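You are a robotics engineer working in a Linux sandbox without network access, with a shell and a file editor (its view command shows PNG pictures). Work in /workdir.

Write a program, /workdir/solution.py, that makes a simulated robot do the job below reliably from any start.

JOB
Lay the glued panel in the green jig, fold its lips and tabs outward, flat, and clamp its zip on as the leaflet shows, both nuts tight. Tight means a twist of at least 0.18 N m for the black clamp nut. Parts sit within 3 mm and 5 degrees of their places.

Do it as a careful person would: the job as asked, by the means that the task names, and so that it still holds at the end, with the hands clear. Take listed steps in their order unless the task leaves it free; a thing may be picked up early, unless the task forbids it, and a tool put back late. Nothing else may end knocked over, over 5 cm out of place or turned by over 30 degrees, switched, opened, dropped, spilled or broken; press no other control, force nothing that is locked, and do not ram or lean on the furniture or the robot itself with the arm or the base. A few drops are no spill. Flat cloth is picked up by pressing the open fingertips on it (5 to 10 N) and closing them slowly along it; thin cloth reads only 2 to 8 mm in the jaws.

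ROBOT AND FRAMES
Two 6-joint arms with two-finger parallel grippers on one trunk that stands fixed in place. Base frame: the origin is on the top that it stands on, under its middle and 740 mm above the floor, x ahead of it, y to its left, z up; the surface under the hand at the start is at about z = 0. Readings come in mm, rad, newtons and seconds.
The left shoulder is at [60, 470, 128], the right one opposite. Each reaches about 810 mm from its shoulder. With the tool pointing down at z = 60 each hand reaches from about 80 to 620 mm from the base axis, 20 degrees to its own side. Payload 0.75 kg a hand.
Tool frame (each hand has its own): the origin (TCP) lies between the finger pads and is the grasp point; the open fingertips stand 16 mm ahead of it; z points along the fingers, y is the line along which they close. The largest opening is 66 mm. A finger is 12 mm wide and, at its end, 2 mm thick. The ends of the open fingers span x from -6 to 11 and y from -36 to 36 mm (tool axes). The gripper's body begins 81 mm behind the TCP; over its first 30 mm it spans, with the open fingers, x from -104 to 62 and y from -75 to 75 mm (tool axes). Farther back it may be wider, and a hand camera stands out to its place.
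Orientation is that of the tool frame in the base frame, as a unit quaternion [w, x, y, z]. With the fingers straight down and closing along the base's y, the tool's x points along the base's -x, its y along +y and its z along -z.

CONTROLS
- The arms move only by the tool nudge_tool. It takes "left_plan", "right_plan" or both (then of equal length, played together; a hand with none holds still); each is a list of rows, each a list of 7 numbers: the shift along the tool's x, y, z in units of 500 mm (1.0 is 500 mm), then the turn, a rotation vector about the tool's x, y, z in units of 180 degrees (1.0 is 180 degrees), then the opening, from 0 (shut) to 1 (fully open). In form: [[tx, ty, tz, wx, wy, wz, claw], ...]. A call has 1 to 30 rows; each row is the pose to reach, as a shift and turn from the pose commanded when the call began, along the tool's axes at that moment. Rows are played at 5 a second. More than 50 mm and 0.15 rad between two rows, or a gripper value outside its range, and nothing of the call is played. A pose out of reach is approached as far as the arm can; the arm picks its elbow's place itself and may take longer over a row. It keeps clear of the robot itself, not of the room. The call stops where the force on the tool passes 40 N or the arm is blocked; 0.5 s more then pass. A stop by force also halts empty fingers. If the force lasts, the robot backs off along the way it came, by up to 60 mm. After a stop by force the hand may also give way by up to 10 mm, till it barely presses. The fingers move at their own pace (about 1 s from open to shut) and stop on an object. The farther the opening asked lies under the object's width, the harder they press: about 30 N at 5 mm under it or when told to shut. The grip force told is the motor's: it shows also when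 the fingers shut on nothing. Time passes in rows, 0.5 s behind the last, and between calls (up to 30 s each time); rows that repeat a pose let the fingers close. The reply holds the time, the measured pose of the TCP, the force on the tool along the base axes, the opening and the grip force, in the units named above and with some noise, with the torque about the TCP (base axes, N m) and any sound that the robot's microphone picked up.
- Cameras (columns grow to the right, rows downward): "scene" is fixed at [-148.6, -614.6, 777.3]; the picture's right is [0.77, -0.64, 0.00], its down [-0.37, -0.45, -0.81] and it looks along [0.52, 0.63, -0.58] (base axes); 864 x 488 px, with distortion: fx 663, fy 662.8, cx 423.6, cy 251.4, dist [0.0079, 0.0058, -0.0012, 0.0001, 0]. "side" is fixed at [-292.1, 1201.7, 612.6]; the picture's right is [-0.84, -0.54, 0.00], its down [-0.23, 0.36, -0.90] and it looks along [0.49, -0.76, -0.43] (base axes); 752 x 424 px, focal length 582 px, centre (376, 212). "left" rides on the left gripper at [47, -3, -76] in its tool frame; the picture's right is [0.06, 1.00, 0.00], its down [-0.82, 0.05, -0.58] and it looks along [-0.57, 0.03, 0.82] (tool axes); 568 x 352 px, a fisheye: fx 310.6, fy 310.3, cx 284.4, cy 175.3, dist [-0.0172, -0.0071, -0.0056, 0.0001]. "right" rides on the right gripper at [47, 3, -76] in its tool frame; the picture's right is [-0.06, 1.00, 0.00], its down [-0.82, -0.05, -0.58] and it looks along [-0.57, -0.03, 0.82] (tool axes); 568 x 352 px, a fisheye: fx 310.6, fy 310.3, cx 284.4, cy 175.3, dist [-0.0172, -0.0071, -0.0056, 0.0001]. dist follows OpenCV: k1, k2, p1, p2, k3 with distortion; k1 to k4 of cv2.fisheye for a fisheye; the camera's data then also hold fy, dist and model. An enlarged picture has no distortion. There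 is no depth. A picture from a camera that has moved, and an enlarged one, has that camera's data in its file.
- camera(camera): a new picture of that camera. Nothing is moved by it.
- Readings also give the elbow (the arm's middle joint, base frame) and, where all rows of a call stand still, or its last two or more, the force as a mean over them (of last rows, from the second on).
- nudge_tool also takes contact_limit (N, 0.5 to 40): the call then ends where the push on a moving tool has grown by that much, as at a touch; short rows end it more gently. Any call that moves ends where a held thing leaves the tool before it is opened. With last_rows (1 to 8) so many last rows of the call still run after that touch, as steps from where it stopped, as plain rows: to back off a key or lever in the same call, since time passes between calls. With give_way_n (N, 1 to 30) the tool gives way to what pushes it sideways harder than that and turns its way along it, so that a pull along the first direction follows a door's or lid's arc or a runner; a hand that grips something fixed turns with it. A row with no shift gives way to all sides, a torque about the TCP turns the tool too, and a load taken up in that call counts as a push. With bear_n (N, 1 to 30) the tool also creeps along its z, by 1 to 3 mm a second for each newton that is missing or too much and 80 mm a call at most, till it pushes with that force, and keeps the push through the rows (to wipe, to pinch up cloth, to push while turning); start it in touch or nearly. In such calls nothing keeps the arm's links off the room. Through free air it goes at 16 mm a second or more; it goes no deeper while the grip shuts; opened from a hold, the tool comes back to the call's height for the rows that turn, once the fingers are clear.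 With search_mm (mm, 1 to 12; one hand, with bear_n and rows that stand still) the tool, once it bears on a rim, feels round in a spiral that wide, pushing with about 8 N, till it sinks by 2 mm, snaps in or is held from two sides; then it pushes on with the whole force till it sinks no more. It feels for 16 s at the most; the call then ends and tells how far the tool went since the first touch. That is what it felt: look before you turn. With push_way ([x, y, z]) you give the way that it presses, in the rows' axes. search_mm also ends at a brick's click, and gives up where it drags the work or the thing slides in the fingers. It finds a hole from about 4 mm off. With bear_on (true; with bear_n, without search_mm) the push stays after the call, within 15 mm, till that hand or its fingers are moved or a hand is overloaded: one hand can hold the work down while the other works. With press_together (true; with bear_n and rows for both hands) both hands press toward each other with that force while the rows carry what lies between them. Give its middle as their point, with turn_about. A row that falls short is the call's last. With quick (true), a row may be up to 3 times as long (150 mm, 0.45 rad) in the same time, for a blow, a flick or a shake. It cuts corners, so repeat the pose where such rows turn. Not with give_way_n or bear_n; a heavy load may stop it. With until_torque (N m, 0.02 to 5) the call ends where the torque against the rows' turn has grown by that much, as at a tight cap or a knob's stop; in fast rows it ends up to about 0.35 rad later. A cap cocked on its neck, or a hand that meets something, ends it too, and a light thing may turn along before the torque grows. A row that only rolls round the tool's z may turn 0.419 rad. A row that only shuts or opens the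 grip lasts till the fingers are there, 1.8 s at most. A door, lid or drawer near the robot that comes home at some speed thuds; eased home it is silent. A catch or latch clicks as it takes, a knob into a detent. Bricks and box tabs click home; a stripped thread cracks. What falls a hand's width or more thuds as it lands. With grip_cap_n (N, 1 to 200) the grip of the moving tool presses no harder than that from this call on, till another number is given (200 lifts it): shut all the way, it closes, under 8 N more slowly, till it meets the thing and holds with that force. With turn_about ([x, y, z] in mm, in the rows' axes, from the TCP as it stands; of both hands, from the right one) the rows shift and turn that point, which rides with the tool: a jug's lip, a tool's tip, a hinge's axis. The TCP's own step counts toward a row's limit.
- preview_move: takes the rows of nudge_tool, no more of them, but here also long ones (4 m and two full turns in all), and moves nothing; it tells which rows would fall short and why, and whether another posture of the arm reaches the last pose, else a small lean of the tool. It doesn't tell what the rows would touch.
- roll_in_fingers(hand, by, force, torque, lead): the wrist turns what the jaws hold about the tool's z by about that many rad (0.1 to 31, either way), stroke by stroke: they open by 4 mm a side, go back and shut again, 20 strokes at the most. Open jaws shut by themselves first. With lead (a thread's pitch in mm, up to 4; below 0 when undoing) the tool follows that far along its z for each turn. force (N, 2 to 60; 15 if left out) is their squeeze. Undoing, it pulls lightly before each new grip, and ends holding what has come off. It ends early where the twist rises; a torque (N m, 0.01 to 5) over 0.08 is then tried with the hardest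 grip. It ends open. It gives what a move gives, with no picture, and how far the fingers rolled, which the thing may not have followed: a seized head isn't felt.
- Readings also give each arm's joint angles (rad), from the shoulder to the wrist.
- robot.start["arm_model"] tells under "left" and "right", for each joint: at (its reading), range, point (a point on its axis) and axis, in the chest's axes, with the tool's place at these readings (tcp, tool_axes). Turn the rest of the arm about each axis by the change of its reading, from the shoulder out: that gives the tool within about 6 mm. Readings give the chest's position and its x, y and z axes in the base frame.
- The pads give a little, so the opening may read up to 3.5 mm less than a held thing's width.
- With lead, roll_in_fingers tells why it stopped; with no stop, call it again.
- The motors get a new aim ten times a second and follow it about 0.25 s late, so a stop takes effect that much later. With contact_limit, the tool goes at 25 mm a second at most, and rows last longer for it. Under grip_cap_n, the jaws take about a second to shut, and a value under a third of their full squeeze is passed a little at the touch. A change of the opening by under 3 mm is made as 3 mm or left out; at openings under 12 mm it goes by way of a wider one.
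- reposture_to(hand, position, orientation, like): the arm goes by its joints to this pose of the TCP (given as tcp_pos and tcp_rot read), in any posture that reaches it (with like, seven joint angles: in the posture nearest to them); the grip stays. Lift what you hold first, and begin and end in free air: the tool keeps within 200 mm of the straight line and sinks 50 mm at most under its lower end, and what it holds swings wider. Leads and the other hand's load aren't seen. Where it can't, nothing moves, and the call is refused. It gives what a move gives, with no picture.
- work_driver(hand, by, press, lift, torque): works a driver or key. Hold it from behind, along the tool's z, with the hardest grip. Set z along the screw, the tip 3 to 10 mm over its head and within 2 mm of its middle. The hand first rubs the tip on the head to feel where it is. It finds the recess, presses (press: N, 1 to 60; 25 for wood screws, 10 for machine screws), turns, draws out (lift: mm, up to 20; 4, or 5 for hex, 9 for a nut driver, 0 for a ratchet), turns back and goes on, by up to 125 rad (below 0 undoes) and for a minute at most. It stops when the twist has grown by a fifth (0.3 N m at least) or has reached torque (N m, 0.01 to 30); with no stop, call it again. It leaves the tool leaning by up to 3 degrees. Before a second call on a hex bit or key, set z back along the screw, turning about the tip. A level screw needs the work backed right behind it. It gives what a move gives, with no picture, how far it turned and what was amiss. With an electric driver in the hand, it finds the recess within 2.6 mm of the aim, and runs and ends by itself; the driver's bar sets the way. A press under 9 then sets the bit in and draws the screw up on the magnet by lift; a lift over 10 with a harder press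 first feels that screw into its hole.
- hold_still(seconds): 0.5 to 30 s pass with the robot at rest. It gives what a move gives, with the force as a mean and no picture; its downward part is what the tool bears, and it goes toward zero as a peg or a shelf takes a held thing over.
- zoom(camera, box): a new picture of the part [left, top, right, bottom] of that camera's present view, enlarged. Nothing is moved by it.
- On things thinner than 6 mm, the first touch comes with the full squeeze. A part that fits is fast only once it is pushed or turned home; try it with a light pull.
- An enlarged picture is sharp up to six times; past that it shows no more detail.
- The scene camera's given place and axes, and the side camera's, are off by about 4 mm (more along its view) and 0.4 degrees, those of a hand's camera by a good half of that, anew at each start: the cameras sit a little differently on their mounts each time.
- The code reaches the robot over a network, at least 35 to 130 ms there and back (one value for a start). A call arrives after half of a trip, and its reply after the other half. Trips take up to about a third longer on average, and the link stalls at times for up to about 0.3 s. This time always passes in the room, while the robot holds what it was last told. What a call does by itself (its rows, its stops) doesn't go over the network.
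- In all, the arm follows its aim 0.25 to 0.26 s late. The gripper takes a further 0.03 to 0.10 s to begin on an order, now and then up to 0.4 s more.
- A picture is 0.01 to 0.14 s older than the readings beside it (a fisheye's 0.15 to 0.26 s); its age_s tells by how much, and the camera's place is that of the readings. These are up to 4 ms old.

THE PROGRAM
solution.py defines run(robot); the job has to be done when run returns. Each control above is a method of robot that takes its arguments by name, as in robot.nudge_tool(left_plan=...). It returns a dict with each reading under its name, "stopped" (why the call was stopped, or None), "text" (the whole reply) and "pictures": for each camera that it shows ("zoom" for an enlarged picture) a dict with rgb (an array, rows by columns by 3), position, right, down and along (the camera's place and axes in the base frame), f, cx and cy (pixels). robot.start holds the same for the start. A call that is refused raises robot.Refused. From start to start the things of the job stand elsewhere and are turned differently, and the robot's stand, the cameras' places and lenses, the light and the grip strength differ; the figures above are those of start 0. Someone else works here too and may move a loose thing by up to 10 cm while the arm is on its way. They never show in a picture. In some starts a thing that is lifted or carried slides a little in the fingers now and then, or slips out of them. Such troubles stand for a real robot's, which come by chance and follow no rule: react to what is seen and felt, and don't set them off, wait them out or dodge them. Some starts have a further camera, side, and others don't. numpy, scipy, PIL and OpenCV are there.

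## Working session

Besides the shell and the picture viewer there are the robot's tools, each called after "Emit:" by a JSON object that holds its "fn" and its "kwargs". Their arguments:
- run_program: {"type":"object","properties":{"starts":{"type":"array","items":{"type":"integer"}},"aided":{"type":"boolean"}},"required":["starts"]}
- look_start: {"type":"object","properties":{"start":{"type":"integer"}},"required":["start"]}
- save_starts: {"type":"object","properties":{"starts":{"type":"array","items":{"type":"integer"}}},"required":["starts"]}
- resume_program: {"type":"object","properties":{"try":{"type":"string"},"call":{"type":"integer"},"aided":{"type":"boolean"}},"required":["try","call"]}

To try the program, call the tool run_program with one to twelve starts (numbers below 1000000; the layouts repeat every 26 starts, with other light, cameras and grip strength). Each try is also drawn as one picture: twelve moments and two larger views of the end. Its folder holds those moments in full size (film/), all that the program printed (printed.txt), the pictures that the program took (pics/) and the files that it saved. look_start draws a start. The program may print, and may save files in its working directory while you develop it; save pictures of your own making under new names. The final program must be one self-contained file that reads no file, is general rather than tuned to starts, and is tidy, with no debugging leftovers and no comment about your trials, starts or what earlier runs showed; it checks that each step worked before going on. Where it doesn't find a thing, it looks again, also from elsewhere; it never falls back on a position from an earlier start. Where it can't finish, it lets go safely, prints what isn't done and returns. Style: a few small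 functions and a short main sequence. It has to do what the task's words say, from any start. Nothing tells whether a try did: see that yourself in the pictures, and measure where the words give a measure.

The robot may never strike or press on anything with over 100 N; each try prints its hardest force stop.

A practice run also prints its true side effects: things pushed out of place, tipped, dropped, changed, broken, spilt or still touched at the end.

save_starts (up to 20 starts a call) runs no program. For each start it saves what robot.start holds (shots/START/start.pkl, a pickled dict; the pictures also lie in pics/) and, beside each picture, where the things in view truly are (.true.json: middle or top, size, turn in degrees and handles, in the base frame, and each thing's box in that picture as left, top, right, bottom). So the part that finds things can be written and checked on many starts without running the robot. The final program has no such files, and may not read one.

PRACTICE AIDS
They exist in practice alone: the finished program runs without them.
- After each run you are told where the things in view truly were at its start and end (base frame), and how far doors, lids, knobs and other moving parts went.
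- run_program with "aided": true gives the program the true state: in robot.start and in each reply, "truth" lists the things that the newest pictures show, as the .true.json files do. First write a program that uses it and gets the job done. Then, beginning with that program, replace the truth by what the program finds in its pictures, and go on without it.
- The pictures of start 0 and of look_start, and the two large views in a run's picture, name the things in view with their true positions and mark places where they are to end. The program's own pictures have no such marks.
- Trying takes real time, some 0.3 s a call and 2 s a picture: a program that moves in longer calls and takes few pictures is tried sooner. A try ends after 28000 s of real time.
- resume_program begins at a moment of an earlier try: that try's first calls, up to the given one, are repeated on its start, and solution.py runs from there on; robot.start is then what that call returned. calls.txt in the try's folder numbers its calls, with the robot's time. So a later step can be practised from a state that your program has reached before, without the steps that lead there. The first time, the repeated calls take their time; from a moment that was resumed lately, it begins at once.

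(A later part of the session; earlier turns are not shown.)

Emit:
{"fn": "run_program", "kwargs": {"starts": [130,146,41,140,138,161], "aided": true}}

```text
start 130: the program ran to its end; ended at 172 s after 87 calls; force stops 0; side effects: none; picture: runs/070_start130/film.png
truly, at the start (base frame, mm): glued purse panel middle [341.0, 488.0, 15.0], turned -89.0 degrees; black zip middle [383.0, -82.0, 17.0], turned -19.0 degrees; white stiffener frame middle [362.0, -144.0, 15.0], turned -19.0 degrees; red press pad middle [438.0, 169.0, 17.0], turned -92.0 degrees; press bar middle [502.0, 168.0, 18.0], turned -92.0 degrees; black clamp nut middle [187.0, 311.0, 8.0], turned 86.0 degrees; black clamp nut middle [575.0, 447.0, 8.0], turned 150.0 degrees; letter r type middle [388.0, -461.0, 20.0], turned 90.0 degrees; letter m type middle [442.0, -483.0, 20.0], turned -90.0 degrees; letter e type middle [388.0, -417.0, 20.0], turned -90.0 degrees; letter t type middle [442.0, -439.0, 20.0], turned -90.0 degrees; type board middle [415.0, -505.0, 5.0], turned -90.0 degrees; leaflet middle [609.0, -505.0, 133.0], turned -90.0 degrees; slotted plate middle [370.0, -315.0, 17.0], turned 0.0 degrees; plate rest middle [370.0, -315.0, 7.0], turned -90.0 degrees; lower window lip middle [365.0, 489.0, 19.0], turned to 68.0 degrees (shut 0.0, open 110.0)
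truly, at the end (base frame, mm): glued purse panel middle [306.0, 165.0, 21.0], turned -90.0 degrees; black zip middle [383.0, -82.0, 17.0], turned -19.0 degrees; white stiffener frame middle [362.0, -144.0, 15.0], turned -19.0 degrees; red press pad middle [438.0, 169.0, 17.0], turned -92.0 degrees; press bar middle [502.0, 168.0, 18.0], turned -92.0 degrees; black clamp nut middle [187.0, 311.0, 8.0], turned 86.0 degrees; black clamp nut middle [575.0, 447.0, 8.0], turned 150.0 degrees; letter r type middle [388.0, -461.0, 20.0], turned 90.0 degrees; panel rest middle [341.0, 488.0, 7.0], turned -89.0 degrees; letter e type middle [388.0, -417.0, 20.0], turned -90.0 degrees; type board middle [415.0, -505.0, 5.0], turned -90.0 degrees; letter m type middle [442.0, -483.0, 20.0], turned -90.0 degrees; letter t type middle [442.0, -439.0, 20.0], turned -90.0 degrees; slotted plate middle [370.0, -315.0, 17.0], turned 0.0 degrees; plate rest middle [370.0, -315.0, 7.0], turned -90.0 degrees; first end tab middle [336.0, 252.0, 22.0], turned to -0.0 degrees (shut 0.0, open 110.0)
truly, parts that move: lower window lip turns from 0 (shut) to 110 (open) degrees: 68 at the start, -0 to 68 on the way, -0 at the end; upper window lip turns from 0 (shut) to 110 (open) degrees: 68 at the start, -0 to 68 on the way, -0 at the end; second end tab turns from 0 (shut) to 110 (open) degrees: 68 at the start, -0 to 68 on the way, 0 at the end; first end tab turns from 0 (shut) to 110 (open) degrees: 68 at the start, -0 to 68 on the way, -0 at the end

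start 146: the program ran to its end; ended at 179 s after 87 calls; force stops 0; side effects: none; picture: runs/070_start146/film.png
truly, at the start (base frame, mm): glued purse panel middle [328.0, 406.0, 15.0], turned -87.0 degrees; black zip middle [345.0, -126.0, 17.0], turned -16.0 degrees; white stiffener frame middle [326.0, -189.0, 15.0], turned -16.0 degrees; red press pad middle [426.0, 97.0, 17.0], turned -89.0 degrees; press bar middle [490.0, 98.0, 18.0], turned -89.0 degrees; black clamp nut middle [489.0, 318.0, 8.0], turned -174.0 degrees; black clamp nut middle [468.0, 396.0, 8.0], turned 141.0 degrees; zip rest middle [335.0, -157.0, 7.0], turned -106.0 degrees; bar rest middle [458.0, 98.0, 7.0], turned -89.0 degrees; lower window lip middle [352.0, 407.0, 19.0], turned to 68.0 degrees (shut 0.0, open 110.0); upper window lip middle [365.0, 408.0, 19.0], turned to 68.0 degrees (shut 0.0, open 110.0); panel rest middle [328.0, 406.0, 7.0], turned -87.0 degrees; first end tab middle [354.0, 494.0, 18.0], turned to 68.0 degrees (shut 0.0, open 110.0); leaflet middle [632.0, 79.0, 133.0], turned -89.0 degrees; slotted plate middle [370.0, -365.0, 17.0], turned 0.0 degrees; plate rest middle [370.0, -365.0, 7.0], turned -90.0 degrees
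truly, at the end (base frame, mm): glued purse panel middle [305.0, 114.0, 21.0], turned -90.0 degrees; black zip middle [345.0, -126.0, 17.0], turned -16.0 degrees; white stiffener frame middle [326.0, -189.0, 15.0], turned -16.0 degrees; red press pad middle [426.0, 97.0, 17.0], turned -89.0 degrees; press bar middle [490.0, 98.0, 18.0], turned -89.0 degrees; black clamp nut middle [489.0, 318.0, 8.0], turned -174.0 degrees; black clamp nut middle [468.0, 396.0, 8.0], turned 141.0 degrees; letter e type middle [388.0, -467.0, 20.0], turned -90.0 degrees; letter r type middle [388.0, -511.0, 20.0], turned 90.0 degrees; panel rest middle [328.0, 406.0, 7.0], turned -87.0 degrees; slotted plate middle [370.0, -365.0, 17.0], turned 0.0 degrees; plate rest middle [370.0, -365.0, 7.0], turned -90.0 degrees; letter t type middle [442.0, -489.0, 20.0], turned -90.0 degrees; letter m type middle [442.0, -533.0, 20.0], turned -90.0 degrees; type board middle [415.0, -555.0, 5.0], turned -90.0 degrees; first end tab middle [336.0, 202.0, 22.0], turned to -0.0 degrees (shut 0.0, open 110.0)
truly, parts that move: lower window lip turns from 0 (shut) to 110 (open) degrees: 68 at the start, -0 to 68 on the way, -0 at the end; upper window lip turns from 0 (shut) to 110 (open) degrees: 68 at the start, -0 to 68 on the way, -0 at the end; first end tab turns from 0 (shut) to 110 (open) degrees: 68 at the start, -0 to 68 on the way, -0 at the end; second end tab turns from 0 (shut) to 110 (open) degrees: 68 at the start, -0 to 68 on the way, -0 at the end

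start 41: the program ran to its end; ended at 170 s after 90 calls; force stops 0; side effects: none; picture: runs/070_start41/film.png
truly, at the start (base frame, mm): glued purse panel middle [287.0, 427.0, 15.0], turned -84.0 degrees; black zip middle [263.0, -145.0, 17.0], turned 10.0 degrees; white stiffener frame middle [275.0, -210.0, 15.0], turned 10.0 degrees; red press pad middle [429.0, 95.0, 17.0], turned -88.0 degrees; press bar middle [493.0, 98.0, 18.0], turned -88.0 degrees; black clamp nut middle [403.0, 345.0, 8.0], turned -91.0 degrees; black clamp nut middle [568.0, 457.0, 8.0], turned 107.0 degrees; letter e type middle [388.0, -467.0, 20.0], turned -90.0 degrees; letter r type middle [388.0, -511.0, 20.0], turned 90.0 degrees; letter t type middle [442.0, -489.0, 20.0], turned -90.0 degrees; letter m type middle [442.0, -533.0, 20.0], turned -90.0 degrees; slotted plate middle [370.0, -365.0, 17.0], turned 0.0 degrees; type board middle [415.0, -555.0, 5.0], turned -90.0 degrees; plate rest middle [370.0, -365.0, 7.0], turned -90.0 degrees; leaflet middle [609.0, -555.0, 133.0], turned -90.0 degrees; lower window lip middle [311.0, 429.0, 19.0], turned to 68.0 degrees (shut 0.0, open 110.0)
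truly, at the end (base frame, mm): glued purse panel middle [306.0, 114.0, 21.0], turned -90.0 degrees; black zip middle [263.0, -145.0, 17.0], turned 10.0 degrees; white stiffener frame middle [275.0, -210.0, 15.0], turned 10.0 degrees; red press pad middle [429.0, 95.0, 17.0], turned -88.0 degrees; press bar middle [493.0, 98.0, 18.0], turned -88.0 degrees; black clamp nut middle [403.0, 345.0, 8.0], turned -91.0 degrees; black clamp nut middle [568.0, 457.0, 8.0], turned 107.0 degrees; panel rest middle [287.0, 427.0, 7.0], turned -84.0 degrees; letter e type middle [388.0, -467.0, 20.0], turned -90.0 degrees; letter r type middle [388.0, -511.0, 20.0], turned 90.0 degrees; slotted plate middle [370.0, -365.0, 17.0], turned 0.0 degrees; plate rest middle [370.0, -365.0, 7.0], turned -90.0 degrees; letter t type middle [442.0, -489.0, 20.0], turned -90.0 degrees; letter m type middle [442.0, -533.0, 20.0], turned -90.0 degrees; type board middle [415.0, -555.0, 5.0], turned -90.0 degrees; first end tab middle [336.0, 202.0, 22.0], turned to -0.0 degrees (shut 0.0, open 110.0)
truly, parts that move: lower window lip turns from 0 (shut) to 110 (open) degrees: 68 at the start, -0 to 68 on the way, -0 at the end; upper window lip turns from 0 (shut) to 110 (open) degrees: 68 at the start, -0 to 68 on the way, -0 at the end; second end tab turns from 0 (shut) to 110 (open) degrees: 68 at the start, -0 to 68 on the way, -0 at the end; first end tab turns from 0 (shut) to 110 (open) degrees: 68 at the start, -0 to 68 on the way, -0 at the end

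start 140: the program ran to its end; ended at 159 s after 78 calls; force stops 0; side effects: none; picture: runs/070_start140/film.png
truly, at the start (base frame, mm): glued purse panel middle [299.0, 475.0, 15.0], turned -82.0 degrees; black zip middle [196.0, -60.0, 17.0], turned -9.0 degrees; white stiffener frame middle [185.0, -125.0, 15.0], turned -9.0 degrees; red press pad middle [376.0, 145.0, 17.0], turned -90.0 degrees; press bar middle [440.0, 145.0, 18.0], turned -90.0 degrees; black clamp nut middle [177.0, 357.0, 8.0], turned 15.0 degrees; black clamp nut middle [497.0, 444.0, 8.0], turned 108.0 degrees; letter m type middle [392.0, -483.0, 20.0], turned -90.0 degrees; letter t type middle [392.0, -439.0, 20.0], turned -90.0 degrees; letter r type middle [338.0, -461.0, 20.0], turned 90.0 degrees; leaflet middle [559.0, -505.0, 133.0], turned -90.0 degrees; letter e type middle [338.0, -417.0, 20.0], turned -90.0 degrees; type board middle [365.0, -505.0, 5.0], turned -90.0 degrees; slotted plate middle [320.0, -315.0, 17.0], turned 0.0 degrees; plate rest middle [320.0, -315.0, 7.0], turned -90.0 degrees; lower window lip middle [322.0, 479.0, 19.0], turned to 68.0 degrees (shut 0.0, open 110.0)
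truly, at the end (base frame, mm): glued purse panel middle [256.0, 164.0, 21.0], turned -90.0 degrees; black zip middle [196.0, -60.0, 17.0], turned -9.0 degrees; white stiffener frame middle [185.0, -125.0, 15.0], turned -9.0 degrees; red press pad middle [376.0, 145.0, 17.0], turned -90.0 degrees; press bar middle [440.0, 145.0, 18.0], turned -90.0 degrees; black clamp nut middle [177.0, 357.0, 8.0], turned 15.0 degrees; black clamp nut middle [497.0, 444.0, 8.0], turned 108.0 degrees; letter r type middle [338.0, -461.0, 20.0], turned 90.0 degrees; letter e type middle [338.0, -417.0, 20.0], turned -90.0 degrees; panel rest middle [299.0, 475.0, 7.0], turned -82.0 degrees; letter m type middle [392.0, -483.0, 20.0], turned -90.0 degrees; letter t type middle [392.0, -439.0, 20.0], turned -90.0 degrees; type board middle [365.0, -505.0, 5.0], turned -90.0 degrees; slotted plate middle [320.0, -315.0, 17.0], turned 0.0 degrees; plate rest middle [320.0, -315.0, 7.0], turned -90.0 degrees; leaflet middle [559.0, -505.0, 133.0], turned -90.0 degrees
truly, parts that move: lower window lip turns from 0 (shut) to 110 (open) degrees: 68 at the start, -0 to 110 on the way, -0 at the end; upper window lip turns from 0 (shut) to 110 (open) degrees: 68 at the start, -0 to 68 on the way, -0 at the end; second end tab turns from 0 (shut) to 110 (open) degrees: 68 at the start, -0 to 68 on the way, -0 at the end; first end tab turns from 0 (shut) to 110 (open) degrees: 68 at the start, -0 to 68 on the way, -0 at the end

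start 138: the program ran to its end; ended at 251 s after 123 calls; force stops 0; side effects: none; picture: runs/070_start138/film.png
truly, at the start (base frame, mm): glued purse panel middle [287.0, 515.0, 15.0], turned -101.0 degrees; black zip middle [397.0, -34.0, 17.0], turned -19.0 degrees; white stiffener frame middle [375.0, -96.0, 15.0], turned -19.0 degrees; red press pad middle [438.0, 215.0, 17.0], turned -90.0 degrees; press bar middle [502.0, 215.0, 18.0], turned -90.0 degrees; black clamp nut middle [479.0, 526.0, 8.0], turned 110.0 degrees; black clamp nut middle [248.0, 236.0, 8.0], turned -157.0 degrees; letter m type middle [442.0, -433.0, 20.0], turned -90.0 degrees; letter r type middle [388.0, -411.0, 20.0], turned 90.0 degrees; type board middle [415.0, -455.0, 5.0], turned -90.0 degrees; letter t type middle [442.0, -389.0, 20.0], turned -90.0 degrees; letter e type middle [388.0, -367.0, 20.0], turned -90.0 degrees; leaflet middle [609.0, -455.0, 133.0], turned -90.0 degrees; slotted plate middle [370.0, -265.0, 17.0], turned 0.0 degrees; plate rest middle [370.0, -265.0, 7.0], turned -90.0 degrees; upper window lip middle [324.0, 508.0, 19.0], turned to 68.0 degrees (shut 0.0, open 110.0)
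truly, at the end (base frame, mm): glued purse panel middle [305.0, 214.0, 21.0], turned -90.0 degrees; black zip middle [397.0, -34.0, 17.0], turned -19.0 degrees; white stiffener frame middle [375.0, -96.0, 15.0], turned -19.0 degrees; red press pad middle [438.0, 215.0, 17.0], turned -90.0 degrees; press bar middle [502.0, 215.0, 18.0], turned -90.0 degrees; black clamp nut middle [479.0, 526.0, 8.0], turned 110.0 degrees; black clamp nut middle [181.0, 232.0, 8.0], turned -157.0 degrees; panel rest middle [287.0, 515.0, 7.0], turned -101.0 degrees; letter r type middle [388.0, -411.0, 20.0], turned 90.0 degrees; letter e type middle [388.0, -367.0, 20.0], turned -90.0 degrees; type board middle [415.0, -455.0, 5.0], turned -90.0 degrees; letter m type middle [442.0, -433.0, 20.0], turned -90.0 degrees; letter t type middle [442.0, -389.0, 20.0], turned -90.0 degrees; first end tab middle [336.0, 302.0, 22.0], turned to -0.0 degrees (shut 0.0, open 110.0); slotted plate middle [370.0, -265.0, 17.0], turned 0.0 degrees; plate rest middle [370.0, -265.0, 7.0], turned -90.0 degrees
truly, parts that move: upper window lip turns from 0 (shut) to 110 (open) degrees: 68 at the start, -0 to 68 on the way, -0 at the end; lower window lip turns from 0 (shut) to 110 (open) degrees: 68 at the start, -0 to 110 on the way, -0 at the end; second end tab turns from 0 (shut) to 110 (open) degrees: 68 at the start, -0 to 68 on the way, -0 at the end; first end tab turns from 0 (shut) to 110 (open) degrees: 68 at the start, -0 to 68 on the way, -0 at the end

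start 161: the program ran to its end; ended at 172 s after 82 calls; force stops 0; side effects: none; picture: runs/070_start161/film.png
truly, at the start (base frame, mm): glued purse panel middle [342.0, 429.0, 15.0], turned -94.0 degrees; black zip middle [313.0, -144.0, 17.0], turned 21.0 degrees; white stiffener frame middle [336.0, -205.0, 15.0], turned 21.0 degrees; red press pad middle [438.0, 115.0, 17.0], turned -90.0 degrees; press bar middle [502.0, 115.0, 18.0], turned -90.0 degrees; black clamp nut middle [460.0, 392.0, 8.0], turned -108.0 degrees; black clamp nut middle [464.0, 472.0, 8.0], turned 59.0 degrees; letter e type middle [388.0, -467.0, 20.0], turned -90.0 degrees; letter r type middle [388.0, -511.0, 20.0], turned 90.0 degrees; letter t type middle [442.0, -489.0, 20.0], turned -90.0 degrees; letter m type middle [442.0, -533.0, 20.0], turned -90.0 degrees; slotted plate middle [370.0, -365.0, 17.0], turned 0.0 degrees; type board middle [415.0, -555.0, 5.0], turned -90.0 degrees; plate rest middle [370.0, -365.0, 7.0], turned -90.0 degrees; leaflet middle [609.0, -555.0, 133.0], turned -90.0 degrees; lower window lip middle [366.0, 428.0, 19.0], turned to 68.0 degrees (shut 0.0, open 110.0)
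truly, at the end (base frame, mm): glued purse panel middle [305.0, 114.0, 21.0], turned -90.0 degrees; black zip middle [313.0, -144.0, 17.0], turned 21.0 degrees; white stiffener frame middle [336.0, -205.0, 15.0], turned 21.0 degrees; red press pad middle [438.0, 115.0, 17.0], turned -90.0 degrees; press bar middle [502.0, 115.0, 18.0], turned -90.0 degrees; black clamp nut middle [460.0, 392.0, 8.0], turned -108.0 degrees; black clamp nut middle [464.0, 472.0, 8.0], turned 59.0 degrees; letter e type middle [388.0, -467.0, 20.0], turned -90.0 degrees; letter r type middle [388.0, -511.0, 20.0], turned 90.0 degrees; panel rest middle [342.0, 429.0, 7.0], turned -94.0 degrees; slotted plate middle [370.0, -365.0, 17.0], turned 0.0 degrees; plate rest middle [370.0, -365.0, 7.0], turned -90.0 degrees; letter t type middle [442.0, -489.0, 20.0], turned -90.0 degrees; letter m type middle [442.0, -533.0, 20.0], turned -90.0 degrees; type board middle [415.0, -555.0, 5.0], turned -90.0 degrees; first end tab middle [336.0, 202.0, 22.0], turned to -0.0 degrees (shut 0.0, open 110.0)
truly, parts that move: lower window lip turns from 0 (shut) to 110 (open) degrees: 68 at the start, -0 to 68 on the way, -0 at the end; upper window lip turns from 0 (shut) to 110 (open) degrees: 68 at the start, -0 to 68 on the way, -0 at the end; second end tab turns from 0 (shut) to 110 (open) degrees: 68 at the start, -0 to 68 on the way, -0 at the end; first end tab turns from 0 (shut) to 110 (open) degrees: 68 at the start, -0 to 68 on the way, -0 at the end
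```

```bash
cd /workdir; ls; wc -l src/*.py
```

```text
bak
bias.py
cal0.pkl
cal3.pkl
cal4.pkl
cams006.pkl
cm.py
dev.py
dev_util.py
e1.py
e10.py
e11.py
e12.py
e13.py
e14.py
e2.py
e3.py
e4.py
e5.py
e6.py
e7.py
e8.py
e9.py
final.sh
fm.py
fs.py
geo.py
jb.py
lg.sh
lib0.py
m1.py
m2.py
m3.py
m4.py
m5.py
m6.py
m7.py
m8.py
m_cal.py
m_col.py
m_fing.py
m_fr.py
m_fr2.py
m_fr3.py
m_jig.py
m_kin.py
m_kin2.py
m_moved.py
m_parts.py
m_parts2.py
m_parts3.py
m_reach.py
m_scene.py
m_set.py
m_shape.py
m_sl.py
m_tip.py
m_tip2.py
m_tip3.py
m_zip.py
mk.sh
mv.py
ns.py
nutset.py
off.py
off2.py
pics
replay28.py
rk.py
rk2.py
rs.py
runs
shots
solution.py
src
start0
sub.py
t1.py
t2.py
t3.py
t3b.py
t4.py
t5.py
t6.py
t7.py
tb.sh
tipcal.pkl
tl.sh
tr.py
tr2.py
v
x_common.py
  105 src/a_base.py
  104 src/b_models.py
  316 src/c_vision.py
  236 src/d_arm.py
  210 src/e_find.py
  288 src/f_job.py
  152 src/g_nuts.py
   32 src/h_main.py
 1443 total
```

```bash
cd /workdir; cat tl.sh; ls -d runs/* 2>/dev/null | tail; ls -d */ | head -50; ./tl.sh 070_start140 0 140 'fold|setback|grip|down' 200
```

```text
#!/bin/bash
# tl.sh run from to [pattern] [width]
awk -F']' -v a=$2 -v b=$3 '{n=substr($1,2)+0; if(n>=a && n<=b) print}' /workdir/runs/$1/log.txt | grep -E "${4:-.}" | grep -v '  touch' | sed -E 's/ +/ /g; s/\[ /[/g; s/\.0([],])/\1/g; s/the commanded pose.*one//; s/the (left|right) hand was stopped: (stopped in)?//' | cut -c1-${5:-170}
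runs/069_start157
runs/069_start158
runs/069_start159
runs/069_start160
runs/070_start130
runs/070_start138
runs/070_start140
runs/070_start146
runs/070_start161
runs/070_start41
bak/
pics/
runs/
shots/
src/
start0/
v/
[39] down [-0.33 0.4 -0.88 0. 0.05 -0.39] [1.5 1.2 0.6] tips -5.117091696211364
[40] grip 33.7 4.4 TRUE [299, 475, 15] y-82.0 t0 [14, 16]
[61] fold [3.69 -1. 2.36] [-0.5 -1.6 17.7] [68, 110, 68, -0]
[64] fold [1.49 0.02 2.57] [1.9 0. 17.8] [68, -0, 68, -0]
[67] fold [1.23 0.19 2.66] [-1.3 2.3 18. ] [-0, -0, 68, -0]
[71] fold [2.53 1.74 2.32] [-0.8 2.6 11.6] [-0, -0, -0, -0]
[74] folded -1 1.2 65/66 e44/45 s0.00 [[-1.22 -1.27 -1.36]] [-0, -0, -0, -0]
[76] folded 1 0.1 57/57 e38/38 s-0.05 [[-1.23 -1.08 -1.37]] [-0, -0, -0, -0]
[76] checkpoint lay the panel and fold its flaps
```

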